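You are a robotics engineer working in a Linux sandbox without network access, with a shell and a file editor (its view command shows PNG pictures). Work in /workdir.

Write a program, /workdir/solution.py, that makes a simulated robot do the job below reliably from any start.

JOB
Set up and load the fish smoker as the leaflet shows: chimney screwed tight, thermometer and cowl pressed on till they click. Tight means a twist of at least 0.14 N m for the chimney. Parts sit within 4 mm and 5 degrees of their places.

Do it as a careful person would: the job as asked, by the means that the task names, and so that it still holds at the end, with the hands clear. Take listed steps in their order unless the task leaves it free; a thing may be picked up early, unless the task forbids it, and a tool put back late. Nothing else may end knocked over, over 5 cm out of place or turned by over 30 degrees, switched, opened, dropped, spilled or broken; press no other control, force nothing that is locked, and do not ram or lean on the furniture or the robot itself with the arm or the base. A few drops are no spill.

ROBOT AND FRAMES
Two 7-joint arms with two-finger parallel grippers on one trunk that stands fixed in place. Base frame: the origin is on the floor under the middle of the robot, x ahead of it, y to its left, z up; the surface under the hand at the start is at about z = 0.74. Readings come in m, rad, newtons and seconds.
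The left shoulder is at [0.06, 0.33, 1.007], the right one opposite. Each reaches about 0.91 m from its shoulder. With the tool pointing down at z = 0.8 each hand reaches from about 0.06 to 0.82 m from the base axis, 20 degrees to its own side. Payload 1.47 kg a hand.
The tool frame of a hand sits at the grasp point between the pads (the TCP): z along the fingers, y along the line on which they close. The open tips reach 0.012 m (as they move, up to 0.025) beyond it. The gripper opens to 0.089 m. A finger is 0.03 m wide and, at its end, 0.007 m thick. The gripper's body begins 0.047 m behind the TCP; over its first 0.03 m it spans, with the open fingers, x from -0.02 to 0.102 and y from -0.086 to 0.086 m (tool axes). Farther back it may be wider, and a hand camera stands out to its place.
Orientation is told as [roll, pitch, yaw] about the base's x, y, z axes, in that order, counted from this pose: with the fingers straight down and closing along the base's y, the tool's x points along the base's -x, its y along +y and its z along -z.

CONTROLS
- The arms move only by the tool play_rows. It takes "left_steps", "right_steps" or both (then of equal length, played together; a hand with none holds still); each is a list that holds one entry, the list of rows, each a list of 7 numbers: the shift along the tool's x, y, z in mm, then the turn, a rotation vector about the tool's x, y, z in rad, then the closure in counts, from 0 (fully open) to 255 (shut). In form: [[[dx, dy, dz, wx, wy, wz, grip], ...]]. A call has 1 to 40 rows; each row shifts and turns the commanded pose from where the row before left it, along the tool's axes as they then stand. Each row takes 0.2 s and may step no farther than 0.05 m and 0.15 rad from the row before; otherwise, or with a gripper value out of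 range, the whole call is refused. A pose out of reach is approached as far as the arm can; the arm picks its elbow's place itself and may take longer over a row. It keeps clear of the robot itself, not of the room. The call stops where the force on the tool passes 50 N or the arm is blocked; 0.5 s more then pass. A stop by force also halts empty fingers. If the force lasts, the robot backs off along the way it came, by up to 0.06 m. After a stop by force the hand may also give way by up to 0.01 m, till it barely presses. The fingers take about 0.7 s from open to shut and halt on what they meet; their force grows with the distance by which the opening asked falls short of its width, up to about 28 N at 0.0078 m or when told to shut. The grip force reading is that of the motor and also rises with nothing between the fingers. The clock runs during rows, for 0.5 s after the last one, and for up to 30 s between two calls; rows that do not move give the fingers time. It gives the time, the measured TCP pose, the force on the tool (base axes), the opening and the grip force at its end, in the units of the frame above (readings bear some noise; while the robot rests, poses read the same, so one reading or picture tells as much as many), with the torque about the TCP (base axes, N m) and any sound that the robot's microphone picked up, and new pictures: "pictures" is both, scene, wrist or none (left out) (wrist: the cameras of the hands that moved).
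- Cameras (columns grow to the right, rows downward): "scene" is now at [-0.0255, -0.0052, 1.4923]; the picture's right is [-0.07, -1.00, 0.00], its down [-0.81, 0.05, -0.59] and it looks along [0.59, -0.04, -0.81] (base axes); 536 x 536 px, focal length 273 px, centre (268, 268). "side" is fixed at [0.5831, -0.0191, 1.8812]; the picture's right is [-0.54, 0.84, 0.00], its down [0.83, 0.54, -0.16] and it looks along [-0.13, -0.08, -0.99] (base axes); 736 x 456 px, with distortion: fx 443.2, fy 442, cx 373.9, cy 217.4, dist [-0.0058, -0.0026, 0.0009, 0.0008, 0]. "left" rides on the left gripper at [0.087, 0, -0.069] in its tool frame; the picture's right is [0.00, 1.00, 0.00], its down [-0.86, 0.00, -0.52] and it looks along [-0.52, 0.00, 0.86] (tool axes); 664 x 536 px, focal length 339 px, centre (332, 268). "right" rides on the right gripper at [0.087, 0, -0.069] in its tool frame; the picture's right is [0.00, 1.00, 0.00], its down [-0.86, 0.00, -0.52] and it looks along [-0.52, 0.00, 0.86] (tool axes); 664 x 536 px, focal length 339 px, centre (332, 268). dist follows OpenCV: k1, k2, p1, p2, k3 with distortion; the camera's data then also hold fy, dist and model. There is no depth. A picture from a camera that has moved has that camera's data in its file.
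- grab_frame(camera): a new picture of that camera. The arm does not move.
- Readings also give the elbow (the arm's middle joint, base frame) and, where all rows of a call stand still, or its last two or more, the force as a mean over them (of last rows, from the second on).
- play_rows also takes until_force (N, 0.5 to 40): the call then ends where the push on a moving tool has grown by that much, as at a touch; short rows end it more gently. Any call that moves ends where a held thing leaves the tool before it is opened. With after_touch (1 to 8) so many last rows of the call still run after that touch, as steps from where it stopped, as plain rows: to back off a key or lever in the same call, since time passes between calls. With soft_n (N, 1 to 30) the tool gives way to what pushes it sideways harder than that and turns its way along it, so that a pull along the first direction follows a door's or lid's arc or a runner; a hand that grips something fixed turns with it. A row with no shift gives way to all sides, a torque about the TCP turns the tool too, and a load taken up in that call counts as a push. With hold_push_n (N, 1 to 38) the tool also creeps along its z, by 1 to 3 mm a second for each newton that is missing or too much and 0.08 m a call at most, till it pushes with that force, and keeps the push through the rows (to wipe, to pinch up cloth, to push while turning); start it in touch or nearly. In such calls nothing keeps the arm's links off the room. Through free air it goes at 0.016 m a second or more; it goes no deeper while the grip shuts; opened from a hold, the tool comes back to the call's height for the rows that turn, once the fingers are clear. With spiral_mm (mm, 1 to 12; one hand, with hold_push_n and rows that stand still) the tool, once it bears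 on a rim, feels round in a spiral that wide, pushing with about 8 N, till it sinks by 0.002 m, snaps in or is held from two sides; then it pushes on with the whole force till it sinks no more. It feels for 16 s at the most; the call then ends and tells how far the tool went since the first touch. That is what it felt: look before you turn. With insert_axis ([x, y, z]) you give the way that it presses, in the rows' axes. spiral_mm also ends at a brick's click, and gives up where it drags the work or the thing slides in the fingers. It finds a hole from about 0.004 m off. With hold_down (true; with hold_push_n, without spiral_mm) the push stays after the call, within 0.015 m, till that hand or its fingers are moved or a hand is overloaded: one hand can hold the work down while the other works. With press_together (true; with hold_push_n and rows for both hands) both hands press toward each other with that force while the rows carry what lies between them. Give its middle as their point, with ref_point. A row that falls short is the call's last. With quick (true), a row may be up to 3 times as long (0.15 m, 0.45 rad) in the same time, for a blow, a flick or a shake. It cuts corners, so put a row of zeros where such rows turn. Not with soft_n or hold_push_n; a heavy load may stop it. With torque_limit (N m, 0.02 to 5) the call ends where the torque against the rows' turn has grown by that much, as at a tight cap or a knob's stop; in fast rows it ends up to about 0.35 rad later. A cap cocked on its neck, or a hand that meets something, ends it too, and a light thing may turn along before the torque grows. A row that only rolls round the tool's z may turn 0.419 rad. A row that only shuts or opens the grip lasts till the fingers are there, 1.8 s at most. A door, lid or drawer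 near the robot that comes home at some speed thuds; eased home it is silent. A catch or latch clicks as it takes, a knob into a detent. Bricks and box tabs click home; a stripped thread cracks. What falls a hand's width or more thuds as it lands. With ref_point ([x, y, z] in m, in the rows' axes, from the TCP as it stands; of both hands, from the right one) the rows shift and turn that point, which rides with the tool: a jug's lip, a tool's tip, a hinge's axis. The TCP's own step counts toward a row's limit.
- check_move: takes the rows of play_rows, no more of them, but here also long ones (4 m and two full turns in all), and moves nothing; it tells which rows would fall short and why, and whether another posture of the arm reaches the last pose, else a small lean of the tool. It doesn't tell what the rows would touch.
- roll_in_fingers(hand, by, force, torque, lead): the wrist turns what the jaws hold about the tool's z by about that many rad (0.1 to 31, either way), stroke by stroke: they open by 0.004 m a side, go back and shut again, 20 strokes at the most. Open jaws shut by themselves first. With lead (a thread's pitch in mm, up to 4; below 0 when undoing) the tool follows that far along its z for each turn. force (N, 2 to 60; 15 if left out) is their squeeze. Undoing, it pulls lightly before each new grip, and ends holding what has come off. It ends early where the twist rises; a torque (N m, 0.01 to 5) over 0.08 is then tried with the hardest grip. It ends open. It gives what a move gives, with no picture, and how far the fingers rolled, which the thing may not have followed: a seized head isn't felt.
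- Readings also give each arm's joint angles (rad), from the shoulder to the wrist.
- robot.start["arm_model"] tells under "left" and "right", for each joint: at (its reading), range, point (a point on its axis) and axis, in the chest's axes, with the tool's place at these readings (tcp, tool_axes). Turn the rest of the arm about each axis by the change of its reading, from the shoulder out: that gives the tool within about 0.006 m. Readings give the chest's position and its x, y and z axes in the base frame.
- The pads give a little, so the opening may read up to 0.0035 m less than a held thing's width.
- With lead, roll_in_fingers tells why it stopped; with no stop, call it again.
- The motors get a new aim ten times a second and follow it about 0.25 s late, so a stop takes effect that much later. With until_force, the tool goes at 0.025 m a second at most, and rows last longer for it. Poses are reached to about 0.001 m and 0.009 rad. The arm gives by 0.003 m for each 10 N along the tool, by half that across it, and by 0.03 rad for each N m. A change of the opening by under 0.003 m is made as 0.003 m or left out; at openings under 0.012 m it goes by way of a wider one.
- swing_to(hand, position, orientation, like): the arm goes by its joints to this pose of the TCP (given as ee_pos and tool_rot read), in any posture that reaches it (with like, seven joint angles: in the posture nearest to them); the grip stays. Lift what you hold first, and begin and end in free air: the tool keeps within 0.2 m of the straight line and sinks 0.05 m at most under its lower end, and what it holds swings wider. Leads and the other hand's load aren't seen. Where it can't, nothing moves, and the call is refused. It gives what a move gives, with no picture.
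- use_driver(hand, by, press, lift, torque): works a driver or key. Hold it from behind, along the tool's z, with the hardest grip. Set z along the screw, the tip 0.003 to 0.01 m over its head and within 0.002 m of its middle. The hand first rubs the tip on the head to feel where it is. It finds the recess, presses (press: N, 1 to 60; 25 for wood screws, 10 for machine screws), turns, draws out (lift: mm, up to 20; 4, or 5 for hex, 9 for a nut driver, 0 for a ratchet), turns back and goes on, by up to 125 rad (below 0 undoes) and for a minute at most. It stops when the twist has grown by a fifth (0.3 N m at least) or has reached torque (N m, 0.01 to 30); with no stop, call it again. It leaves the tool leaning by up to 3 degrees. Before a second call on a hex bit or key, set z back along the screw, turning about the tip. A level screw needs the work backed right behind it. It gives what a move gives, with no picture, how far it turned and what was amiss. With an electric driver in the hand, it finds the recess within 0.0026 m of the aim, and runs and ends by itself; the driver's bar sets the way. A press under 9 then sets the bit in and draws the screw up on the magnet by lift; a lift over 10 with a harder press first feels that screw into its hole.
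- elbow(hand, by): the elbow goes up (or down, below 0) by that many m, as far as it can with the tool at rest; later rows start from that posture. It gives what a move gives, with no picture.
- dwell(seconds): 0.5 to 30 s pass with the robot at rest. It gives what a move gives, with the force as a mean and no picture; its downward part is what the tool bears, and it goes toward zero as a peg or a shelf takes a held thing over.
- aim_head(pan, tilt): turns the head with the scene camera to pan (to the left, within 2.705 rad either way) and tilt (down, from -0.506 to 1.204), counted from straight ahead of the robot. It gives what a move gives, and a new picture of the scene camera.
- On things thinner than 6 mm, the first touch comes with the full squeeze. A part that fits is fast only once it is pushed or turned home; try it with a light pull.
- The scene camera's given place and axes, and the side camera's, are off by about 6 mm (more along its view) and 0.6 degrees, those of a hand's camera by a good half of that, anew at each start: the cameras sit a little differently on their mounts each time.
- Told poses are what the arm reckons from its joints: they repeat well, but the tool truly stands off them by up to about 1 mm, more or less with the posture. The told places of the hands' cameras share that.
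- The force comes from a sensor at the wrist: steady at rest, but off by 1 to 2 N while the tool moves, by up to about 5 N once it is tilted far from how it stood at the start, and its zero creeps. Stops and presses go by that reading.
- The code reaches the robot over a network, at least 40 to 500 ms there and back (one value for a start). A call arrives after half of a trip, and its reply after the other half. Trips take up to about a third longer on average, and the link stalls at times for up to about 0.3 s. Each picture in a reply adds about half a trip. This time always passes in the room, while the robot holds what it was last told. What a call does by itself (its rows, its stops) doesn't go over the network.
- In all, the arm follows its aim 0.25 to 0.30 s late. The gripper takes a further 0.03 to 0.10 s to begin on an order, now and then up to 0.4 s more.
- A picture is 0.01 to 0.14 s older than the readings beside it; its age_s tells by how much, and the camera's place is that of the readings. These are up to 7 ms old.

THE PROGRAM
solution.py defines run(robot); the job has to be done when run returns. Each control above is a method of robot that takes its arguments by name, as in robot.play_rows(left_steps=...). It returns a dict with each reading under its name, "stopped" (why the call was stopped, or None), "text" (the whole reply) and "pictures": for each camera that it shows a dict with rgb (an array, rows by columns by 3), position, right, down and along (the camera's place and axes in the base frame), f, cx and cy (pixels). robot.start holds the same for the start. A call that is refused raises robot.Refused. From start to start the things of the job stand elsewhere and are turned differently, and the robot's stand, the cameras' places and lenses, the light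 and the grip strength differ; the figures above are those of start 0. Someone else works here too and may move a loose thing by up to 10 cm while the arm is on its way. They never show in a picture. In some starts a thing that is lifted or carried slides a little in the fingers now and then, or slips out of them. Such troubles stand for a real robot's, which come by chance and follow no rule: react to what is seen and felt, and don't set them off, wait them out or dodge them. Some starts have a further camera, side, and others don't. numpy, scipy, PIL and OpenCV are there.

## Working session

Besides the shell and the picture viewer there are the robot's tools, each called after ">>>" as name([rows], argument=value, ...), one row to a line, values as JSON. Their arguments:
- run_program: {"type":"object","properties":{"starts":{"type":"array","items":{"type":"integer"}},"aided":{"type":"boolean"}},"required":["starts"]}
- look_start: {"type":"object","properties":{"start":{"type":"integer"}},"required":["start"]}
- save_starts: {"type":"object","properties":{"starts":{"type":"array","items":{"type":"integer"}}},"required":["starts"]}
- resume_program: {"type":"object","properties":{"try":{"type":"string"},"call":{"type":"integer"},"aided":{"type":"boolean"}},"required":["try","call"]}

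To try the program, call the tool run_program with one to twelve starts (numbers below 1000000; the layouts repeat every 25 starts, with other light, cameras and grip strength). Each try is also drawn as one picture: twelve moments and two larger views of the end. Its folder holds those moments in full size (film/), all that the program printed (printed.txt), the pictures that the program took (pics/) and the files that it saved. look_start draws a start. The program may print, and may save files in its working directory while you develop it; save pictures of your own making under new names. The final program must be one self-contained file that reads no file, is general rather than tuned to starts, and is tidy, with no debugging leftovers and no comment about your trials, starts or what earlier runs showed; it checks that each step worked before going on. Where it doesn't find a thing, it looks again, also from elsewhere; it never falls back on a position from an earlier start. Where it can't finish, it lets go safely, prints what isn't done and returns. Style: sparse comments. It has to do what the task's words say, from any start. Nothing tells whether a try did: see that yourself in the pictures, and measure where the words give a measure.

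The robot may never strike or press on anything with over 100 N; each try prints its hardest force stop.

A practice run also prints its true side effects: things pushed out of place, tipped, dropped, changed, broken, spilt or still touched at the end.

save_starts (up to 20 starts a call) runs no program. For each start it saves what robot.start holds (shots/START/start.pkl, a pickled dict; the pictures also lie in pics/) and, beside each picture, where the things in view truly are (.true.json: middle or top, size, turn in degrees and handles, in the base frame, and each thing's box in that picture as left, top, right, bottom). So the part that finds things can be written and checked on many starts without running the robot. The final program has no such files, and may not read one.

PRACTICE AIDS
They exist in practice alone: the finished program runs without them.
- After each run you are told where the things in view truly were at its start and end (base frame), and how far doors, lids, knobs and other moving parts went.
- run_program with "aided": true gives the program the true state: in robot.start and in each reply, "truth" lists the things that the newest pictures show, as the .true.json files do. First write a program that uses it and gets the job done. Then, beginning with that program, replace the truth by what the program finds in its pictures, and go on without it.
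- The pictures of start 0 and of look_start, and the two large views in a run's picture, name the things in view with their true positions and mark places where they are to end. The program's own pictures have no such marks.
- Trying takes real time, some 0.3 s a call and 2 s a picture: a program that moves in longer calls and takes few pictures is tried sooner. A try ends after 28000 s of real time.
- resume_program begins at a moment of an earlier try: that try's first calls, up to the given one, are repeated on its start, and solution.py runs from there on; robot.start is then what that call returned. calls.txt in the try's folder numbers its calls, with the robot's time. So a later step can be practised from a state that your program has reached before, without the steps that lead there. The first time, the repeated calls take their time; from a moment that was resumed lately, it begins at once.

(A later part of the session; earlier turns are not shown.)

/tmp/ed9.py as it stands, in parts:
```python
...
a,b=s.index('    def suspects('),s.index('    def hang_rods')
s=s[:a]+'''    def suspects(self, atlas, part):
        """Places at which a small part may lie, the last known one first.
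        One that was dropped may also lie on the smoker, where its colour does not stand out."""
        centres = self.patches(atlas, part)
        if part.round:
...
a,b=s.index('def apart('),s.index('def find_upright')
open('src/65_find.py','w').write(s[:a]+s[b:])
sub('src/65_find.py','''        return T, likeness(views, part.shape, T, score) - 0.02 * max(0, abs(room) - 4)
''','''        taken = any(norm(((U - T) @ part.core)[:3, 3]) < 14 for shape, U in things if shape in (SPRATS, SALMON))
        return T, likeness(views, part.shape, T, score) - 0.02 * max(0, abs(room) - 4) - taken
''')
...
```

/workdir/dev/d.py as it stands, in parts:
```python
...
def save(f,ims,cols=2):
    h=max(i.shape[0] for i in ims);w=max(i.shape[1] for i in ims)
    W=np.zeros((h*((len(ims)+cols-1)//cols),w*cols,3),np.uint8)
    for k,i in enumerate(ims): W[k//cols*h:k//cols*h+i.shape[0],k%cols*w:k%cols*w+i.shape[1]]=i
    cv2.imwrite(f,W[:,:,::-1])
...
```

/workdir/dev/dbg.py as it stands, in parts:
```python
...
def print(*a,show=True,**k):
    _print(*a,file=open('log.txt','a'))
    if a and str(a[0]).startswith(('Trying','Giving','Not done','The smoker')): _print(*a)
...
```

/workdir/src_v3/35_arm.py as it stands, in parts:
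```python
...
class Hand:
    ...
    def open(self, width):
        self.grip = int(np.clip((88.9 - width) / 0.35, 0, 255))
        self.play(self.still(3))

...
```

>>> run_program(starts=[100,103,106,110,111,114,115])

```text
start 100: the program ran to its end; ended at 1288 s after 616 calls; force stops 0; side effects: none; picture: runs/034_start100/film.png
truly, at the start (base frame, m): fire box middle [0.561, -0.093, 0.767], turned -97.0 degrees; drip plate middle [0.417, 0.32, 0.766], turned 142.0 degrees; smoke chamber middle [0.598, -0.393, 0.811], turned -90.0 degrees; wood chip pan middle [0.407, 0.116, 0.755], turned -89.0 degrees; wood chip pan middle [0.489, 0.118, 0.755], turned -89.0 degrees; sprat rod middle [0.612, 0.302, 0.81], turned -89.0 degrees; salmon rod middle [0.614, 0.138, 0.814], turned -89.0 degrees; sprat rod middle [0.612, 0.261, 0.81], turned -89.0 degrees; sprat rod middle [0.613, 0.22, 0.81], turned -89.0 degrees; salmon rod middle [0.615, 0.097, 0.814], turned -89.0 degrees; sprat rod middle [0.614, 0.179, 0.81], turned -89.0 degrees; smoker lid middle [0.426, -0.394, 0.764], turned -90.0 degrees; thermometer middle [0.46, 0.034, 0.767], turned 42.0 degrees; chimney middle [0.324, -0.076, 0.757], turned -18.0 degrees; chimney cowl middle [0.338, -0.155, 0.762], turned -176.0 degrees; fittings holder middle [0.384, -0.087, 0.763], turned -93.0 degrees
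truly, at the end (base frame, m): fire box middle [0.561, -0.093, 0.767], turned -97.0 degrees; drip plate middle [0.562, -0.094, 0.791], turned -97.0 degrees; smoke chamber middle [0.561, -0.092, 0.852], turned 82.0 degrees; wood chip pan middle [0.565, -0.062, 0.76], turned -97.0 degrees; wood chip pan middle [0.557, -0.123, 0.76], turned 82.0 degrees; sprat rod middle [0.573, -0.014, 0.86], turned -98.0 degrees; salmon rod middle [0.555, -0.139, 0.864], turned -98.0 degrees; sprat rod middle [0.559, -0.109, 0.86], turned -98.0 degrees; sprat rod middle [0.563, -0.077, 0.86], turned -98.0 degrees; salmon rod middle [0.569, -0.045, 0.864], turned -98.0 degrees; sprat rod middle [0.55, -0.171, 0.86], turned -98.0 degrees; smoker lid middle [0.561, -0.092, 0.935], turned -98.0 degrees; thermometer middle [0.57, -0.029, 0.928], turned 116.0 degrees; chimney middle [0.551, -0.159, 0.95], turned 120.0 degrees; chimney cowl middle [0.551, -0.159, 0.981], turned -64.0 degrees; smoker tray middle [0.511, -0.394, 0.746], turned -90.0 degrees
The smoker is set up and loaded.

start 103: the program ran to its end; ended at 1144 s after 542 calls; force stops 0; side effects: none; picture: runs/034_start103/film.png
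truly, at the start (base frame, m): fire box middle [0.639, -0.196, 0.767], turned -92.0 degrees; drip plate middle [0.496, 0.237, 0.766], turned 180.0 degrees; smoke chamber middle [0.683, -0.496, 0.811], turned -86.0 degrees; wood chip pan middle [0.485, 0.017, 0.755], turned -89.0 degrees; wood chip pan middle [0.567, 0.018, 0.755], turned -89.0 degrees; sprat rod middle [0.69, 0.202, 0.81], turned -89.0 degrees; salmon rod middle [0.692, 0.038, 0.814], turned -89.0 degrees; sprat rod middle [0.69, 0.161, 0.81], turned -89.0 degrees; sprat rod middle [0.691, 0.12, 0.81], turned -89.0 degrees; salmon rod middle [0.692, -0.003, 0.814], turned -89.0 degrees; sprat rod middle [0.691, 0.079, 0.81], turned -89.0 degrees; smoker lid middle [0.511, -0.507, 0.764], turned -86.0 degrees; thermometer middle [0.476, -0.122, 0.778], turned -90.0 degrees; chimney middle [0.494, -0.197, 0.769], turned 115.0 degrees; chimney cowl middle [0.485, -0.305, 0.761], turned 82.0 degrees; shrimp jar middle [0.573, 0.828, 0.762], turned -80.0 degrees
truly, at the end (base frame, m): fire box middle [0.639, -0.196, 0.767], turned -92.0 degrees; drip plate middle [0.639, -0.196, 0.791], turned -92.0 degrees; smoke chamber middle [0.64, -0.196, 0.852], turned -92.0 degrees; wood chip pan middle [0.638, -0.226, 0.76], turned -93.0 degrees; wood chip pan middle [0.64, -0.164, 0.76], turned -92.0 degrees; sprat rod middle [0.644, -0.116, 0.86], turned -92.0 degrees; salmon rod middle [0.642, -0.147, 0.864], turned -93.0 degrees; sprat rod middle [0.64, -0.179, 0.86], turned -92.0 degrees; sprat rod middle [0.64, -0.211, 0.86], turned -93.0 degrees; salmon rod middle [0.639, -0.243, 0.864], turned -92.0 degrees; sprat rod middle [0.638, -0.276, 0.86], turned -93.0 degrees; smoker lid middle [0.64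, -0.196, 0.935], turned -93.0 degrees; thermometer middle [0.643, -0.132, 0.928], turned -125.0 degrees; chimney middle [0.636, -0.264, 0.95], turned 3.0 degrees; chimney cowl middle [0.636, -0.264, 0.981], turned -11.0 degrees
The smoker is set up and loaded.

start 106: the program ran to its end; ended at 1251 s after 586 calls; force stops 0; side effects: none; picture: runs/034_start106/film.png
truly, at the start (base frame, m): fire box middle [0.564, -0.114, 0.767], turned 180.0 degrees; drip plate middle [0.4, 0.213, 0.765], turned 30.0 degrees; smoke chamber middle [0.603, -0.46, 0.811], turned -90.0 degrees; wood chip pan middle [0.383, 0.08, 0.755], turned -88.0 degrees; wood chip pan middle [0.465, 0.083, 0.755], turned -88.0 degrees; sprat rod middle [0.583, 0.27, 0.81], turned -88.0 degrees; salmon rod middle [0.589, 0.106, 0.814], turned -88.0 degrees; sprat rod middle [0.585, 0.229, 0.81], turned -88.0 degrees; sprat rod middle [0.586, 0.188, 0.81], turned -88.0 degrees; salmon rod middle [0.59, 0.065, 0.814], turned -88.0 degrees; sprat rod middle [0.588, 0.147, 0.81], turned -88.0 degrees; smoker lid middle [0.431, -0.462, 0.764], turned -90.0 degrees; thermometer middle [0.353, -0.003, 0.767], turned 39.0 degrees; chimney middle [0.337, -0.138, 0.769], turned -72.0 degrees; chimney cowl middle [0.352, -0.208, 0.766], turned -88.0 degrees; fittings holder middle [0.35, -0.14, 0.763], turned -88.0 degrees
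truly, at the end (base frame, m): fire box middle [0.564, -0.114, 0.767], turned 180.0 degrees; drip plate middle [0.565, -0.114, 0.791], turned -1.0 degrees; smoke chamber middle [0.564, -0.114, 0.852], turned 180.0 degrees; wood chip pan middle [0.595, -0.115, 0.76], turned 180.0 degrees; wood chip pan middle [0.533, -0.115, 0.76], turned -1.0 degrees; sprat rod middle [0.483, -0.115, 0.86], turned 180.0 degrees; salmon rod middle [0.516, -0.115, 0.864], turned 0.0 degrees; sprat rod middle [0.548, -0.115, 0.86], turned 180.0 degrees; sprat rod middle [0.58, -0.114, 0.86], turned 0.0 degrees; salmon rod middle [0.612, -0.114, 0.864], turned 180.0 degrees; sprat rod middle [0.644, -0.114, 0.86], turned 0.0 degrees; smoker lid middle [0.564, -0.114, 0.935], turned 179.0 degrees; thermometer middle [0.628, -0.115, 0.928], turned -42.0 degrees; chimney middle [0.496, -0.114, 0.95], turned 64.0 degrees; chimney cowl middle [0.496, -0.114, 0.981], turned -59.0 degrees; smoker tray middle [0.516, -0.461, 0.746], turned -90.0 degrees
The smoker is set up and loaded.

start 110: the program ran to its end; ended at 1367 s after 620 calls; force stops 0; side effects: none; picture: runs/034_start110/film.png
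truly, at the start (base frame, m): fire box middle [0.527, -0.091, 0.767], turned -101.0 degrees; drip plate middle [0.433, 0.294, 0.765], turned -105.0 degrees; smoke chamber middle [0.621, -0.407, 0.811], turned -90.0 degrees; wood chip pan middle [0.397, 0.123, 0.755], turned -90.0 degrees; wood chip pan middle [0.489, 0.142, 0.755], turned 90.0 degrees; sprat rod middle [0.604, 0.306, 0.81], turned -90.0 degrees; salmon rod middle [0.604, 0.142, 0.814], turned -90.0 degrees; sprat rod middle [0.604, 0.265, 0.81], turned -90.0 degrees; sprat rod middle [0.604, 0.224, 0.81], turned -90.0 degrees; salmon rod middle [0.604, 0.101, 0.814], turned -90.0 degrees; sprat rod middle [0.604, 0.183, 0.81], turned -90.0 degrees; smoker lid middle [0.449, -0.406, 0.764], turned -90.0 degrees; thermometer middle [0.376, -0.022, 0.778], turned -90.0 degrees; chimney middle [0.376, -0.09, 0.778], turned -90.0 degrees; chimney cowl middle [0.337, -0.193, 0.761], turned -143.0 degrees; fittings holder middle [0.376, -0.09, 0.763], turned -90.0 degrees
truly, at the end (base frame, m): fire box middle [0.527, -0.091, 0.767], turned -101.0 degrees; drip plate middle [0.527, -0.09, 0.791], turned -100.0 degrees; smoke chamber middle [0.526, -0.09, 0.852], turned 79.0 degrees; wood chip pan middle [0.521, -0.121, 0.76], turned -100.0 degrees; wood chip pan middle [0.533, -0.06, 0.76], turned -101.0 degrees; sprat rod middle [0.541, -0.012, 0.86], turned -101.0 degrees; salmon rod middle [0.517, -0.138, 0.864], turned -100.0 degrees; sprat rod middle [0.53, -0.075, 0.86], turned -101.0 degrees; sprat rod middle [0.524, -0.107, 0.86], turned -101.0 degrees; salmon rod middle [0.535, -0.044, 0.864], turned -101.0 degrees; sprat rod middle [0.511, -0.169, 0.86], turned -100.0 degrees; smoker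 lid middle [0.526, -0.09, 0.935], turned -101.0 degrees; thermometer middle [0.539, -0.027, 0.928], turned -162.0 degrees; chimney middle [0.513, -0.157, 0.95], turned 135.0 degrees; chimney cowl middle [0.513, -0.157, 0.981], turned -9.0 degrees; smoker tray middle [0.534, -0.406, 0.746], turned -90.0 degrees
Trying again: the wood chip pan has moved.
Trying again: the right hand was held up: stopped in row 8 (right hand): the held thing left the tool; the commanded pose is now the measured one.
The smoker is set up and loaded.

start 111: the program ran to its end; ended at 1171 s after 544 calls; force stops 0; side effects: none; picture: runs/034_start111/film.png
truly, at the start (base frame, m): fire box middle [0.547, -0.136, 0.767], turned -96.0 degrees; drip plate middle [0.409, 0.203, 0.765], turned -6.0 degrees; smoke chamber middle [0.604, -0.462, 0.811], turned -92.0 degrees; wood chip pan middle [0.399, 0.069, 0.755], turned 5.0 degrees; wood chip pan middle [0.477, 0.09, 0.755], turned -92.0 degrees; sprat rod middle [0.608, 0.268, 0.81], turned -92.0 degrees; salmon rod middle [0.603, 0.105, 0.814], turned -92.0 degrees; sprat rod middle [0.606, 0.228, 0.81], turned -92.0 degrees; sprat rod middle [0.605, 0.187, 0.81], turned -92.0 degrees; salmon rod middle [0.602, 0.064, 0.814], turned -92.0 degrees; sprat rod middle [0.604, 0.146, 0.81], turned -92.0 degrees; smoker lid middle [0.432, -0.458, 0.764], turned -92.0 degrees; thermometer middle [0.388, -0.036, 0.762], turned 14.0 degrees; chimney middle [0.375, -0.148, 0.778], turned -80.0 degrees; chimney cowl middle [0.345, -0.228, 0.762], turned -179.0 degrees; fittings holder middle [0.375, -0.148, 0.763], turned -80.0 degrees
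truly, at the end (base frame, m): fire box middle [0.547, -0.136, 0.767], turned -96.0 degrees; drip plate middle [0.548, -0.136, 0.791], turned -96.0 degrees; smoke chamber middle [0.546, -0.136, 0.852], turned -96.0 degrees; wood chip pan middle [0.549, -0.106, 0.76], turned 84.0 degrees; wood chip pan middle [0.544, -0.167, 0.76], turned 84.0 degrees; sprat rod middle [0.555, -0.058, 0.86], turned -96.0 degrees; salmon rod middle [0.543, -0.184, 0.864], turned -96.0 degrees; sprat rod middle [0.549, -0.12, 0.86], turned -96.0 degrees; sprat rod middle [0.545, -0.153, 0.86], turned -96.0 degrees; salmon rod middle [0.553, -0.089, 0.864], turned -96.0 degrees; sprat rod middle [0.538, -0.216, 0.86], turned -96.0 degrees; smoker lid middle [0.546, -0.137, 0.935], turned -96.0 degrees; thermometer middle [0.553, -0.073, 0.928], turned -22.0 degrees; chimney middle [0.539, -0.204, 0.95], turned 97.0 degrees; chimney cowl middle [0.539, -0.204, 0.981], turned -93.0 degrees; smoker tray middle [0.517, -0.46, 0.746], turned -92.0 degrees
The smoker is set up and loaded.

start 114: the program ran to its end; ended at 1533 s after 719 calls; force stops 0; side effects: none; picture: runs/034_start114/film.png
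truly, at the start (base frame, m): fire box middle [0.647, -0.143, 0.767], turned -91.0 degrees; drip plate middle [0.496, 0.199, 0.766], turned 104.0 degrees; smoke chamber middle [0.692, -0.461, 0.811], turned -97.0 degrees; wood chip pan middle [0.488, 0.06, 0.755], turned -91.0 degrees; wood chip pan middle [0.569, 0.059, 0.755], turned -91.0 degrees; sprat rod middle [0.696, 0.24, 0.81], turned -91.0 degrees; salmon rod middle [0.695, 0.076, 0.814], turned -91.0 degrees; sprat rod middle [0.696, 0.199, 0.81], turned -91.0 degrees; sprat rod middle [0.695, 0.158, 0.81], turned -91.0 degrees; salmon rod middle [0.694, 0.036, 0.814], turned -91.0 degrees; sprat rod middle [0.695, 0.117, 0.81], turned -91.0 degrees; smoker lid middle [0.522, -0.439, 0.764], turned -97.0 degrees; thermometer middle [0.544, -0.105, 0.762], turned 40.0 degrees; chimney middle [0.442, -0.139, 0.769], turned 122.0 degrees; chimney cowl middle [0.475, -0.254, 0.761], turned 91.0 degrees; rod stand middle [0.61, 0.139, 0.792], turned -91.0 degrees
truly, at the end (base frame, m): fire box middle [0.647, -0.143, 0.767], turned -91.0 degrees; drip plate middle [0.647, -0.142, 0.791], turned 89.0 degrees; smoke chamber middle [0.647, -0.143, 0.852], turned -91.0 degrees; wood chip pan middle [0.647, -0.174, 0.76], turned -91.0 degrees; wood chip pan middle [0.648, -0.111, 0.76], turned -91.0 degrees; sprat rod middle [0.65, -0.063, 0.86], turned -91.0 degrees; salmon rod middle [0.65, -0.095, 0.864], turned -91.0 degrees; sprat rod middle [0.649, -0.127, 0.86], turned -91.0 degrees; sprat rod middle [0.647, -0.159, 0.86], turned -91.0 degrees; salmon rod middle [0.647, -0.191, 0.864], turned -91.0 degrees; sprat rod middle [0.647, -0.223, 0.86], turned -91.0 degrees; smoker lid middle [0.647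, -0.142, 0.935], turned -92.0 degrees; thermometer middle [0.649, -0.078, 0.928], turned -39.0 degrees; chimney middle [0.645, -0.21, 0.95], turned 9.0 degrees; chimney cowl middle [0.645, -0.21, 0.981], turned -147.0 degrees
Trying again: the left hand was held up: stopped in row 9 (left hand): the held thing left the tool; the commanded pose is now the measured one.
The smoker is set up and loaded.

start 115: the program ran to its end; ended at 1496 s after 656 calls; force stops 0; side effects: none; picture: runs/034_start115/film.png
truly, at the start (base frame, m): fire box middle [0.633, -0.136, 0.767], turned -86.0 degrees; drip plate middle [0.524, 0.295, 0.765], turned -74.0 degrees; smoke chamber middle [0.716, -0.433, 0.811], turned -91.0 degrees; wood chip pan middle [0.507, 0.066, 0.755], turned -89.0 degrees; wood chip pan middle [0.589, 0.067, 0.755], turned -89.0 degrees; sprat rod middle [0.712, 0.251, 0.81], turned -89.0 degrees; salmon rod middle [0.714, 0.087, 0.814], turned -89.0 degrees; sprat rod middle [0.712, 0.21, 0.81], turned -89.0 degrees; sprat rod middle [0.713, 0.169, 0.81], turned -89.0 degrees; salmon rod middle [0.714, 0.046, 0.814], turned -89.0 degrees; sprat rod middle [0.713, 0.128, 0.81], turned -89.0 degrees; smoker lid middle [0.544, -0.43, 0.764], turned -91.0 degrees; thermometer middle [0.476, -0.072, 0.778], turned -90.0 degrees; chimney middle [0.476, -0.14, 0.778], turned -90.0 degrees; chimney cowl middle [0.451, -0.253, 0.761], turned -45.0 degrees; fittings holder middle [0.476, -0.14, 0.763], turned -90.0 degrees
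truly, at the end (base frame, m): fire box middle [0.633, -0.136, 0.767], turned -86.0 degrees; drip plate middle [0.634, -0.138, 0.791], turned -86.0 degrees; smoke chamber middle [0.633, -0.137, 0.852], turned -86.0 degrees; wood chip pan middle [0.635, -0.167, 0.76], turned -86.0 degrees; wood chip pan middle [0.63, -0.106, 0.76], turned -86.0 degrees; sprat rod middle [0.627, -0.058, 0.86], turned -86.0 degrees; salmon rod middle [0.637, -0.185, 0.864], turned -85.0 degrees; sprat rod middle [0.632, -0.121, 0.86], turned -86.0 degrees; sprat rod middle [0.634, -0.153, 0.86], turned -86.0 degrees; salmon rod middle [0.629, -0.089, 0.864], turned -85.0 degrees; sprat rod middle [0.639, -0.216, 0.86], turned -85.0 degrees; smoker lid middle [0.633, -0.137, 0.935], turned -86.0 degrees; thermometer middle [0.628, -0.073, 0.928], turned -148.0 degrees; chimney middle [0.637, -0.205, 0.95], turned -147.0 degrees; chimney cowl middle [0.637, -0.205, 0.981], turned -5.0 degrees
Trying again: the right hand was held up: stopped in row 7 (right hand): the held thing left the tool; the commanded pose is now the measured one.
Trying again: the right hand was held up: stopped in row 5 (right hand): the held thing left the tool; the commanded pose is now the measured one.
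The smoker is set up and loaded.
```

```bash
cd /workdir && ls runs/034_start100 | grep -v "^f[0-9]\|^ck_" ; for s in 100 103 106 110 111 114 115; do echo == $s; grep -E "twist|roll|down chimney|down thermo|down cowl|misfit lid|misfit chamber" runs/034_start$s/log.txt | awk '/twist/{l=$0;next}{if(l)print l; l=""; print}' | cut -c1-170; grep -c "snap" runs/034_start$s/texts.txt; done
```

```text
calls.txt
film
film.png
fits.pkl
log.txt
pics
printed.txt
solution.py
texts.txt
== 100
390/188 misfit chamber [ 0.2 -1.1  0.7]
700/382 misfit lid [ 0.7 -2.6  0.2]
1023/518 down chimney [0.6 1.2 9.2] [0.1, -0.38, 0.1] [-0.5  0.3  0.4] stopped in row 15 (right hand): the forc
1030/519 down chimney [-0.3 -0.9  5.7] [0.11, 0.14, -0.0] [-0.4  0.2  3.6] 
1104/523 twist chimney 0.23
1198/573 down thermometer [ 0.4  0.7 12.1] [0.07, -0.16, -0.07] [0.3 0.5 0.7] stopped in row 27 (right hand): the forc
1212/578 down thermometer [0.7 0.9 2. ] [-1.19, 1.15, -0.1] [-0.5 -0.2  1.1] stopped in row 35 (right hand): the forc
1259/604 down cowl [-0.2 -0.6  0.4] [-0.18, -0.39, -0.02] [-1.7  1.2  4.6] 
1282/613 down cowl [2.2 0.4 0.5] [-0.52, 0.57, -0.09] [-0.8 -0.4  1.6] stopped in row 35 (right hand): the forc
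2
== 103
379/180 misfit chamber [ 1.  -0.3  0.4]
683/370 misfit lid [ 0.2 -0.5  0.4]
935/474 down chimney [-0.3  0.2  6.1] [-0.09, -0.13, 0.25] [-0.2  0.   0.5] stopped in row 17 (right hand): the forc
997/475 roll chimney 18.326 [ 636.4 -264.1  991.6] 
1022/479 twist chimney 0.21
1061/502 down thermometer [ 0.7  0.8 11.9] [0.01, 0.25, -0.03] [0.7 0.4 0.7] stopped in row 27 (right hand): the forc
1075/507 down thermometer [ 0.4 -0.3  1.6] [0.3, -0.75, -0.05] [-1.4  0.   2.5] stopped in row 37 (right hand): the forc
1126/534 down cowl [1.1 0.1 3. ] [0.01, -0.54, 0.06] [0.1 0.1 1.3] stopped in row 20 (right hand): the forc
1139/539 down cowl [2.3 0.1 4.1] [0.17, 0.11, -0.21] [-0.9  0.1  2.4] stopped in row 34 (right hand): the forc
2
== 106
388/188 misfit chamber [ 0.2 -0.4  0.5]
709/380 misfit lid [ 0.5 -0.2  0.5]
980/489 down chimney [ 0.4 -0.3  6.5] [-0.08, -0.07, 0.04] [-0.1 -0.7  0.2] stopped in row 15 (right hand): the forc
1042/490 roll chimney 18.151 [ 496.9 -114.4  992.2] 
1068/495 twist chimney 0.22
1170/547 down thermometer [ 0.7  0.7 11.7] [-0.15, -0.17, 0.01] [-0.2  0.8 -0.3] stopped in row 27 (right hand): the forc
1184/552 down thermometer [ 1.3 -0.   2.1] [-0.4, 0.8, -0.19] [-1.9 -0.4  1.8] stopped in row 36 (right hand): the forc
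1230/578 down cowl [ 0.1 -0.7  2.3] [0.0, -0.41, -0.03] [-0.1 -0.1  1.5] stopped in row 20 (left hand): the force
1245/583 down cowl [ 1.2 -0.4  3.9] [0.12, 0.12, -0.07] [-1.3  0.4  2.6] stopped in row 35 (left hand): the force
2
== 110
540/260 misfit chamber [0.9 0.1 0.3]
877/454 misfit lid [0.6 0.5 0.7]
1122/546 down chimney [ 0.3  0.8 11.4] [0.16, -0.12, -0.48] [ 0.5  1.6 -0.4] stopped in row 13 (right hand): the forc
1129/547 down chimney [ 0.4 -0.7  7.6] [-0.03, -0.2, 0.15] [0.4 0.8 5.2] 
1136/548 down chimney [ 0.3 -0.2  7.6] [0.02, 0.08, -0.02] [-1.4  0.3  8.2] 
1143/549 down chimney [0.7 0.1 7.6] [-0.03, -0.2, -0.14] [-1.7 -1.7 13. ] 
1206/550 roll chimney 17.802 [ 513.4 -156.2  994.2] 
1232/553 twist chimney 0.24
1274/576 down thermometer [ 0.7  0.6 11. ] [-0.02, -0.02, -0.37] [0.4 1.1 0.7] stopped in row 27 (right hand): the forc
1288/581 down thermometer [1.2 1.2 2. ] [-0.41, 0.9, 0.08] [-1.3  0.8  1.5] stopped in row 35 (right hand): the forc
1338/608 down cowl [ 0.2 -0.2  0.2] [0.01, -0.37, 0.16] [0.1 0.5 6.7] 
1362/617 down cowl [2.6 0.5 3.1] [-0.52, 0.57, -0.09] [-0.5  1.1  0.5] stopped in row 32 (right hand): the forc
2
== 111
389/184 misfit chamber [ 0.4 -0.1  0.4]
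712/373 misfit lid [ 0.5 -1.   0.2]
955/474 down chimney [0.  0.2 7.1] [0.1, -0.19, -0.03] [-1.2 -0.9  1.1] stopped in row 16 (right hand): the forc
1015/475 roll chimney 16.755 [ 538.9 -203.8  992.7] 
1042/479 twist chimney 0.26
1082/501 down thermometer [ 0.5 -0.1 11.4] [0.16, -0.0, 0.12] [-0.1  0.1  0.7] stopped in row 27 (right hand): the forc
1096/506 down thermometer [1.3 1.  1.8] [-0.86, 1.02, 0.23] [-1.8 -0.8  2.1] stopped in row 35 (right hand): the forc
1143/532 down cowl [0.1 0.3 0.5] [-0.15, -0.35, 0.15] [-1.4  2.4  8.6] 
1166/541 down cowl [2.4 0.  2.9] [-0.17, 0.63, -0.2] [-0.6 -1.   0.7] stopped in row 32 (right hand): the forc
2
== 114
554/255 misfit chamber [ 0.9 -0.4  0.5]
1017/519 misfit lid [ 0.6 -0.8  0.2]
1282/632 down chimney [ 0.  -0.9  8.6] [0.15, -0.4, -0.09] [ 0.1  1.  -0.7] stopped in row 15 (right hand): the forc
1289/633 down chimney [0.  0.7 6.3] [-0.23, 0.41, 0.07] [ 0.9  0.  -0.1] 
1350/634 roll chimney 18.326 [ 643.9 -209.7  991.7] 
1375/638 twist chimney 0.22
1456/682 down thermometer [ 0.6  0.6 12.1] [-0.02, 0.09, 0.15] [0.2 1.2 0.7] stopped in row 27 (right hand): the forc
1471/687 down thermometer [ 1.4 -0.5  1.5] [-0.22, 0.3, -0.08] [-0.1  0.5  1.2] stopped in row 37 (right hand): the forc
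1514/711 down cowl [0.1 0.3 1.6] [-0.1, -0.6, 0.18] [-0.5  0.6  1. ] stopped in row 20 (right hand): the forc
1528/716 down cowl [ 1.7 -0.3  3.4] [0.0, 0.0, -0.29] [-0.5  0.4  2.2] stopped in row 35 (right hand): the forc
2
== 115
414/182 misfit chamber [ 1.  -0.7  0.2]
1050/503 misfit lid [ 0.3 -0.5  0.5]
1288/591 down chimney [0.1 0.  5.8] [0.08, -0.25, 0.05] [-0.3 -0.8  0.9] stopped in row 18 (right hand): the forc
1362/595 twist chimney 0.21
1408/619 down thermometer [-0.1  0.4 12. ] [0.05, -0.39, -0.4] [0.3 0.6 1. ] stopped in row 28 (right hand): the forc
1424/624 down thermometer [1.7 0.4 1.6] [-0.63, 0.52, -0.19] [-0.1 -0.3  2.2] stopped in row 37 (right hand): the forc
1472/648 down cowl [ 0.  -0.4 -3.8] [0.2, 0.04, -0.03] [0.3 0.1 3.4] 
1489/653 down cowl [ 1.5  0.2 -1.8] [-0.35, 0.44, 0.02] [0.1 0.6 2.3] stopped in row 39 (right hand): the forc
2
```

View /workdir/runs/034_start115/film.png

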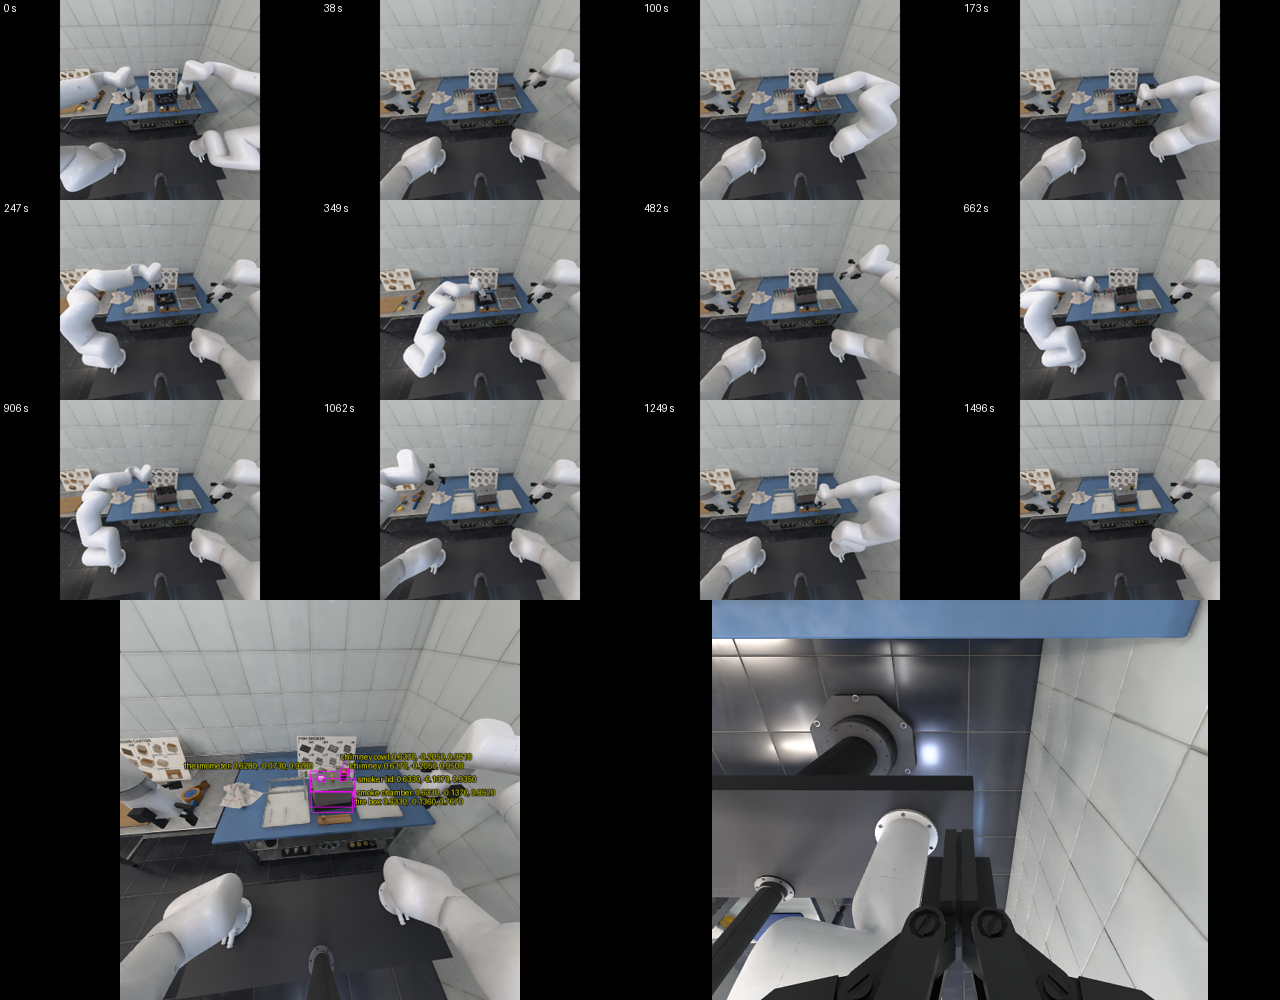

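```bash
cd /workdir && ls runs/034_start106/film && python -c "
from PIL import Image
im=Image.open('runs/034_start106/film.png');print(im.size)
im.crop((240,720,480,860)).resize((1440,840),Image.LANCZOS).save('/tmp/a.png')"
```

```text
00_0s.png
01_34s.png
02_89s.png
03_161s.png
04_213s.png
05_299s.png
06_373s.png
07_521s.png
08_644s.png
09_928s.png
10_1100s.png
11_1251s.png
(1280, 1000)
```

View /tmp/a.png

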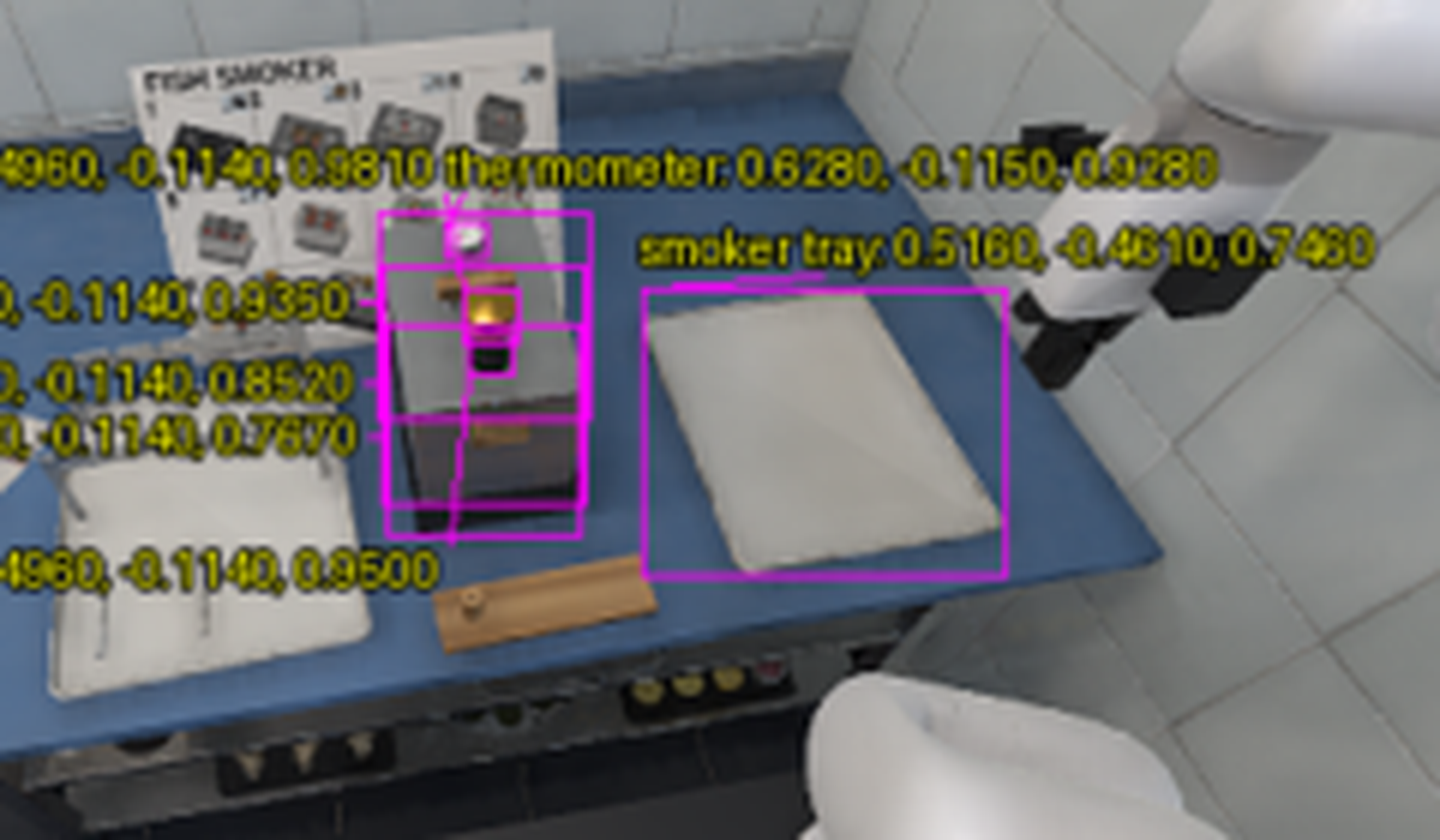

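>>> run_program(starts=[116,117,118,119,120,122,123])

```text
start 116: the program ran to its end; ended at 1127 s after 540 calls; force stops 0; side effects: none; picture: runs/035_start116/film.png
truly, at the start (base frame, m): fire box middle [0.637, -0.193, 0.767], turned -89.0 degrees; drip plate middle [0.526, 0.162, 0.765], turned -90.0 degrees; smoke chamber middle [0.687, -0.479, 0.811], turned -84.0 degrees; wood chip pan middle [0.466, 0.023, 0.755], turned -93.0 degrees; wood chip pan middle [0.548, 0.018, 0.755], turned -93.0 degrees; sprat rod middle [0.684, 0.193, 0.81], turned -93.0 degrees; salmon rod middle [0.674, 0.029, 0.814], turned -93.0 degrees; sprat rod middle [0.681, 0.152, 0.81], turned -93.0 degrees; sprat rod middle [0.679, 0.111, 0.81], turned -93.0 degrees; salmon rod middle [0.671, -0.012, 0.814], turned -93.0 degrees; sprat rod middle [0.676, 0.07, 0.81], turned -93.0 degrees; smoker lid middle [0.516, -0.497, 0.764], turned -84.0 degrees; thermometer middle [0.433, -0.102, 0.762], turned 66.0 degrees; chimney middle [0.501, -0.146, 0.769], turned 165.0 degrees; chimney cowl middle [0.509, -0.297, 0.761], turned 82.0 degrees; fittings holder middle [0.476, -0.19, 0.763], turned -90.0 degrees
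truly, at the end (base frame, m): fire box middle [0.637, -0.193, 0.767], turned -89.0 degrees; drip plate middle [0.636, -0.193, 0.791], turned -89.0 degrees; smoke chamber middle [0.637, -0.194, 0.852], turned -89.0 degrees; wood chip pan middle [0.638, -0.224, 0.76], turned -90.0 degrees; wood chip pan middle [0.636, -0.162, 0.76], turned 91.0 degrees; sprat rod middle [0.636, -0.113, 0.86], turned -89.0 degrees; salmon rod middle [0.636, -0.146, 0.864], turned -89.0 degrees; sprat rod middle [0.637, -0.177, 0.86], turned -89.0 degrees; sprat rod middle [0.638, -0.21, 0.86], turned -89.0 degrees; salmon rod middle [0.639, -0.242, 0.864], turned -88.0 degrees; sprat rod middle [0.639, -0.273, 0.86], turned -89.0 degrees; smoker lid middle [0.637, -0.193, 0.935], turned -89.0 degrees; thermometer middle [0.635, -0.129, 0.928], turned -22.0 degrees; chimney middle [0.638, -0.261, 0.95], turned 42.0 degrees; chimney cowl middle [0.638, -0.261, 0.981], turned 62.0 degrees
The smoker is set up and loaded.

start 117: the program ran to its end; ended at 1133 s after 545 calls; force stops 0; side effects: none; picture: runs/035_start117/film.png
truly, at the start (base frame, m): fire box middle [0.655, -0.154, 0.767], turned -91.0 degrees; drip plate middle [0.498, 0.218, 0.765], turned 133.0 degrees; smoke chamber middle [0.71, -0.456, 0.811], turned -91.0 degrees; wood chip pan middle [0.491, 0.068, 0.755], turned -89.0 degrees; wood chip pan middle [0.573, 0.07, 0.755], turned -89.0 degrees; sprat rod middle [0.693, 0.256, 0.81], turned -89.0 degrees; salmon rod middle [0.697, 0.092, 0.814], turned -89.0 degrees; sprat rod middle [0.694, 0.215, 0.81], turned -89.0 degrees; sprat rod middle [0.695, 0.174, 0.81], turned -89.0 degrees; salmon rod middle [0.698, 0.051,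 0.814], turned -89.0 degrees; sprat rod middle [0.696, 0.133, 0.81], turned -89.0 degrees; smoker lid middle [0.538, -0.452, 0.764], turned -91.0 degrees; thermometer middle [0.413, -0.09, 0.762], turned 100.0 degrees; chimney middle [0.502, -0.134, 0.778], turned -92.0 degrees; chimney cowl middle [0.474, -0.21, 0.766], turned 75.0 degrees; fittings holder middle [0.502, -0.134, 0.763], turned -92.0 degrees
truly, at the end (base frame, m): fire box middle [0.655, -0.154, 0.767], turned -91.0 degrees; drip plate middle [0.655, -0.154, 0.791], turned -91.0 degrees; smoke chamber middle [0.654, -0.155, 0.852], turned -91.0 degrees; wood chip pan middle [0.654, -0.185, 0.76], turned -91.0 degrees; wood chip pan middle [0.655, -0.123, 0.76], turned -91.0 degrees; sprat rod middle [0.656, -0.076, 0.86], turned -91.0 degrees; salmon rod middle [0.656, -0.106, 0.864], turned -91.0 degrees; sprat rod middle [0.654, -0.14, 0.86], turned -91.0 degrees; sprat rod middle [0.654, -0.17, 0.86], turned -91.0 degrees; salmon rod middle [0.654, -0.203, 0.864], turned -91.0 degrees; sprat rod middle [0.653, -0.234, 0.86], turned -91.0 degrees; smoker lid middle [0.653, -0.154, 0.935], turned -91.0 degrees; thermometer middle [0.654, -0.09, 0.928], turned -12.0 degrees; chimney middle [0.652, -0.222, 0.95], turned -123.0 degrees; chimney cowl middle [0.652, -0.222, 0.981], turned 13.0 degrees
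The smoker is set up and loaded.

start 118: the program ran to its end; ended at 1490 s after 631 calls; force stops 0; side effects: none; picture: runs/035_start118/film.png
truly, at the start (base frame, m): fire box middle [0.689, -0.184, 0.767], turned -93.0 degrees; drip plate middle [0.526, 0.152, 0.765], turned 2.0 degrees; smoke chamber middle [0.731, -0.515, 0.811], turned -91.0 degrees; wood chip pan middle [0.517, 0.032, 0.755], turned -88.0 degrees; wood chip pan middle [0.599, 0.034, 0.755], turned -88.0 degrees; sprat rod middle [0.719, 0.219, 0.81], turned -88.0 degrees; salmon rod middle [0.723, 0.056, 0.814], turned -88.0 degrees; sprat rod middle [0.72, 0.178, 0.81], turned -88.0 degrees; sprat rod middle [0.721, 0.137, 0.81], turned -88.0 degrees; salmon rod middle [0.724, 0.015, 0.814], turned -88.0 degrees; sprat rod middle [0.722, 0.097, 0.81], turned -88.0 degrees; smoker lid middle [0.559, -0.512, 0.764], turned -91.0 degrees; thermometer middle [0.504, -0.045, 0.769], turned 173.0 degrees; chimney middle [0.464, -0.164, 0.757], turned -40.0 degrees; chimney cowl middle [0.531, -0.302, 0.762], turned -22.0 degrees; fittings holder middle [0.532, -0.189, 0.763], turned -91.0 degrees
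truly, at the end (base frame, m): fire box middle [0.689, -0.184, 0.767], turned -93.0 degrees; drip plate middle [0.691, -0.184, 0.791], turned 87.0 degrees; smoke chamber middle [0.69, -0.185, 0.852], turned -93.0 degrees; wood chip pan middle [0.688, -0.216, 0.76], turned -92.0 degrees; wood chip pan middle [0.692, -0.153, 0.76], turned -93.0 degrees; sprat rod middle [0.695, -0.106, 0.86], turned -93.0 degrees; salmon rod middle [0.693, -0.137, 0.864], turned -93.0 degrees; sprat rod middle [0.691, -0.169, 0.86], turned -93.0 degrees; sprat rod middle [0.685, -0.265, 0.86], turned -93.0 degrees; salmon rod middle [0.687, -0.232, 0.864], turned -93.0 degrees; sprat rod middle [0.689, -0.201, 0.86], turned -93.0 degrees; smoker lid middle [0.69, -0.186, 0.935], turned -93.0 degrees; thermometer middle [0.694, -0.122, 0.928], turned 124.0 degrees; chimney middle [0.686, -0.254, 0.95], turned -23.0 degrees; chimney cowl middle [0.686, -0.254, 0.981], turned 123.0 degrees
Trying again: the right hand was held up: out of reach.
The smoker is set up and loaded.

start 119: the program ran to its end; ended at 1419 s after 567 calls; force stops 0; side effects: none; picture: runs/035_start119/film.png
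truly, at the start (base frame, m): fire box middle [0.662, -0.138, 0.767], turned 24.0 degrees; drip plate middle [0.534, 0.241, 0.765], turned 96.0 degrees; smoke chamber middle [0.711, -0.464, 0.811], turned -91.0 degrees; wood chip pan middle [0.48, 0.074, 0.755], turned -89.0 degrees; wood chip pan middle [0.562, 0.075, 0.755], turned -89.0 degrees; sprat rod middle [0.685, 0.259, 0.81], turned -89.0 degrees; salmon rod middle [0.687, 0.095, 0.814], turned -89.0 degrees; sprat rod middle [0.685, 0.218, 0.81], turned -89.0 degrees; sprat rod middle [0.686, 0.177, 0.81], turned -89.0 degrees; salmon rod middle [0.687, 0.054, 0.814], turned -89.0 degrees; sprat rod middle [0.686, 0.136, 0.81], turned -89.0 degrees; smoker lid middle [0.539, -0.461, 0.764], turned -91.0 degrees; thermometer middle [0.466, -0.1, 0.778], turned -91.0 degrees; chimney middle [0.438, -0.162, 0.769], turned 1.0 degrees; chimney cowl middle [0.447, -0.247, 0.766], turned -122.0 degrees; fittings holder middle [0.465, -0.168, 0.763], turned -91.0 degrees
truly, at the end (base frame, m): fire box middle [0.662, -0.138, 0.767], turned 24.0 degrees; drip plate middle [0.663, -0.139, 0.791], turned 24.0 degrees; smoke chamber middle [0.662, -0.138, 0.852], turned -156.0 degrees; wood chip pan middle [0.691, -0.126, 0.76], turned -156.0 degrees; wood chip pan middle [0.634, -0.15, 0.76], turned -156.0 degrees; sprat rod middle [0.589, -0.17, 0.86], turned -157.0 degrees; salmon rod middle [0.618, -0.156, 0.864], turned 23.0 degrees; sprat rod middle [0.736, -0.105, 0.86], turned -156.0 degrees; sprat rod middle [0.678, -0.132, 0.86], turned -156.0 degrees; salmon rod middle [0.706, -0.119, 0.864], turned -156.0 degrees; sprat rod middle [0.648, -0.143, 0.86], turned -156.0 degrees; smoker lid middle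 [0.662, -0.138, 0.935], turned -156.0 degrees; thermometer middle [0.721, -0.112, 0.928], turned -37.0 degrees; chimney middle [0.6, -0.165, 0.95], turned 54.0 degrees; chimney cowl middle [0.6, -0.165, 0.981], turned 21.0 degrees
The smoker is set up and loaded.

start 120: the program ran to its end; ended at 1267 s after 547 calls; force stops 0; side effects: none; picture: runs/035_start120/film.png
truly, at the start (base frame, m): fire box middle [0.622, -0.096, 0.767], turned 84.0 degrees; drip plate middle [0.513, 0.295, 0.765], turned -65.0 degrees; smoke chamber middle [0.683, -0.426, 0.811], turned -92.0 degrees; wood chip pan middle [0.48, 0.119, 0.755], turned -90.0 degrees; wood chip pan middle [0.562, 0.118, 0.755], turned -90.0 degrees; sprat rod middle [0.687, 0.3, 0.81], turned -90.0 degrees; salmon rod middle [0.687, 0.136, 0.814], turned -90.0 degrees; sprat rod middle [0.687, 0.259, 0.81], turned -90.0 degrees; sprat rod middle [0.687, 0.218, 0.81], turned -90.0 degrees; salmon rod middle [0.687, 0.096, 0.814], turned -90.0 degrees; sprat rod middle [0.687, 0.177, 0.81], turned -90.0 degrees; smoker lid middle [0.511, -0.419, 0.764], turned -92.0 degrees; thermometer middle [0.481, -0.029, 0.778], turned -91.0 degrees; chimney middle [0.443, -0.101, 0.763], turned -82.0 degrees; chimney cowl middle [0.48, -0.165, 0.766], turned -91.0 degrees; fittings holder middle [0.48, -0.097, 0.763], turned -91.0 degrees
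truly, at the end (base frame, m): fire box middle [0.622, -0.096, 0.767], turned 84.0 degrees; drip plate middle [0.622, -0.097, 0.791], turned -96.0 degrees; smoke chamber middle [0.622, -0.095, 0.852], turned -96.0 degrees; wood chip pan middle [0.619, -0.127, 0.76], turned -96.0 degrees; wood chip pan middle [0.626, -0.065, 0.76], turned -96.0 degrees; sprat rod middle [0.631, -0.016, 0.86], turned -96.0 degrees; salmon rod middle [0.617, -0.143, 0.864], turned -96.0 degrees; sprat rod middle [0.624, -0.08, 0.86], turned -96.0 degrees; sprat rod middle [0.621, -0.112, 0.86], turned -96.0 degrees; salmon rod middle [0.627, -0.048, 0.864], turned -96.0 degrees; sprat rod middle [0.613, -0.175, 0.86], turned -96.0 degrees; smoker lid middle [0.622, -0.095, 0.935], turned -97.0 degrees; thermometer middle [0.63, -0.031, 0.928], turned 52.0 degrees; chimney middle [0.614, -0.162, 0.95], turned -98.0 degrees; chimney cowl middle [0.614, -0.162, 0.981], turned 50.0 degrees
The smoker is set up and loaded.

start 122: the program ran to its end; ended at 1388 s after 623 calls; force stops 0; side effects: none; picture: runs/035_start122/film.png
truly, at the start (base frame, m): fire box middle [0.609, -0.042, 0.767], turned -83.0 degrees; drip plate middle [0.477, 0.301, 0.763], turned -13.0 degrees; smoke chamber middle [0.666, -0.333, 0.811], turned -93.0 degrees; wood chip pan middle [0.431, 0.186, 0.755], turned -94.0 degrees; wood chip pan middle [0.512, 0.18, 0.755], turned -94.0 degrees; sprat rod middle [0.65, 0.353, 0.81], turned -94.0 degrees; salmon rod middle [0.638, 0.19, 0.814], turned -94.0 degrees; sprat rod middle [0.647, 0.313, 0.81], turned -94.0 degrees; sprat rod middle [0.644, 0.272, 0.81], turned -94.0 degrees; salmon rod middle [0.636, 0.149, 0.814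], turned -94.0 degrees; sprat rod middle [0.641, 0.231, 0.81], turned -94.0 degrees; smoker lid middle [0.495, -0.325, 0.764], turned -93.0 degrees; thermometer middle [0.491, 0.008, 0.762], turned -154.0 degrees; chimney middle [0.379, -0.03, 0.763], turned -74.0 degrees; chimney cowl middle [0.414, -0.109, 0.766], turned -81.0 degrees; fittings holder middle [0.418, -0.037, 0.763], turned -103.0 degrees
truly, at the end (base frame, m): fire box middle [0.609, -0.042, 0.767], turned -83.0 degrees; drip plate middle [0.609, -0.04, 0.791], turned 97.0 degrees; smoke chamber middle [0.609, -0.043, 0.852], turned -83.0 degrees; wood chip pan middle [0.605, -0.01, 0.76], turned 98.0 degrees; wood chip pan middle [0.613, -0.073, 0.76], turned 97.0 degrees; sprat rod middle [0.608, -0.027, 0.86], turned -83.0 degrees; salmon rod middle [0.604, 0.005, 0.864], turned -83.0 degrees; sprat rod middle [0.611, -0.059, 0.86], turned -83.0 degrees; sprat rod middle [0.601, 0.036, 0.86], turned -83.0 degrees; salmon rod middle [0.616, -0.09, 0.864], turned -83.0 degrees; sprat rod middle [0.62, -0.123, 0.86], turned -83.0 degrees; smoker lid middle [0.609, -0.042, 0.935], turned -83.0 degrees; thermometer middle [0.602, 0.021, 0.928], turned -11.0 degrees; chimney middle [0.617, -0.11, 0.95], turned 149.0 degrees; chimney cowl middle [0.617, -0.11, 0.981], turned -43.0 degrees
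Trying again: the right hand was held up: stopped in row 5 (right hand): the held thing left the tool; the commanded pose is now the measured one.
The smoker is set up and loaded.

start 123: the program ran to its end; ended at 1349 s after 634 calls; force stops 0; side effects: none; picture: runs/035_start123/film.png
truly, at the start (base frame, m): fire box middle [0.5, -0.091, 0.767], turned -95.0 degrees; drip plate middle [0.349, 0.225, 0.765], turned 21.0 degrees; smoke chamber middle [0.537, -0.416, 0.811], turned -95.0 degrees; wood chip pan middle [0.336, 0.116, 0.755], turned -86.0 degrees; wood chip pan middle [0.418, 0.121, 0.755], turned -86.0 degrees; sprat rod middle [0.53, 0.312, 0.81], turned -86.0 degrees; salmon rod middle [0.541, 0.148, 0.814], turned -86.0 degrees; sprat rod middle [0.533, 0.271, 0.81], turned -86.0 degrees; sprat rod middle [0.536, 0.23, 0.81], turned -86.0 degrees; salmon rod middle [0.544, 0.108, 0.814], turned -86.0 degrees; sprat rod middle [0.538, 0.189, 0.81], turned -86.0 degrees; smoker lid middle [0.365, -0.401, 0.764], turned -95.0 degrees; thermometer middle [0.395, 0.04, 0.762], turned -45.0 degrees; chimney middle [0.286, 0.006, 0.764], turned 78.0 degrees; chimney cowl middle [0.303, -0.161, 0.766], turned -100.0 degrees; rod stand middle [0.452, 0.204, 0.792], turned -86.0 degrees
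truly, at the end (base frame, m): fire box middle [0.5, -0.091, 0.767], turned -95.0 degrees; drip plate middle [0.5, -0.09, 0.791], turned 86.0 degrees; smoke chamber middle [0.5, -0.091, 0.852], turned 85.0 degrees; wood chip pan middle [0.503, -0.059, 0.76], turned -94.0 degrees; wood chip pan middle [0.498, -0.12, 0.76], turned 85.0 degrees; sprat rod middle [0.502, -0.075, 0.86], turned -95.0 degrees; salmon rod middle [0.506, -0.043, 0.864], turned -95.0 degrees; sprat rod middle [0.511, -0.013, 0.866], turned -96.0 degrees; sprat rod middle [0.499, -0.107, 0.86], turned -95.0 degrees; salmon rod middle [0.496, -0.138, 0.864], turned -95.0 degrees; sprat rod middle [0.494, -0.17, 0.86], turned -95.0 degrees; smoker lid middle [0.5, -0.091, 0.935], turned -95.0 degrees; thermometer middle [0.505, -0.027, 0.928], turned 130.0 degrees; chimney middle [0.494, -0.159, 0.95], turned 81.0 degrees; chimney cowl middle [0.494, -0.159, 0.981], turned -166.0 degrees; smoker tray middle [0.45, -0.408, 0.746], turned -95.0 degrees
Trying again: the left hand was held up: out of reach.
The smoker is set up and loaded.
```

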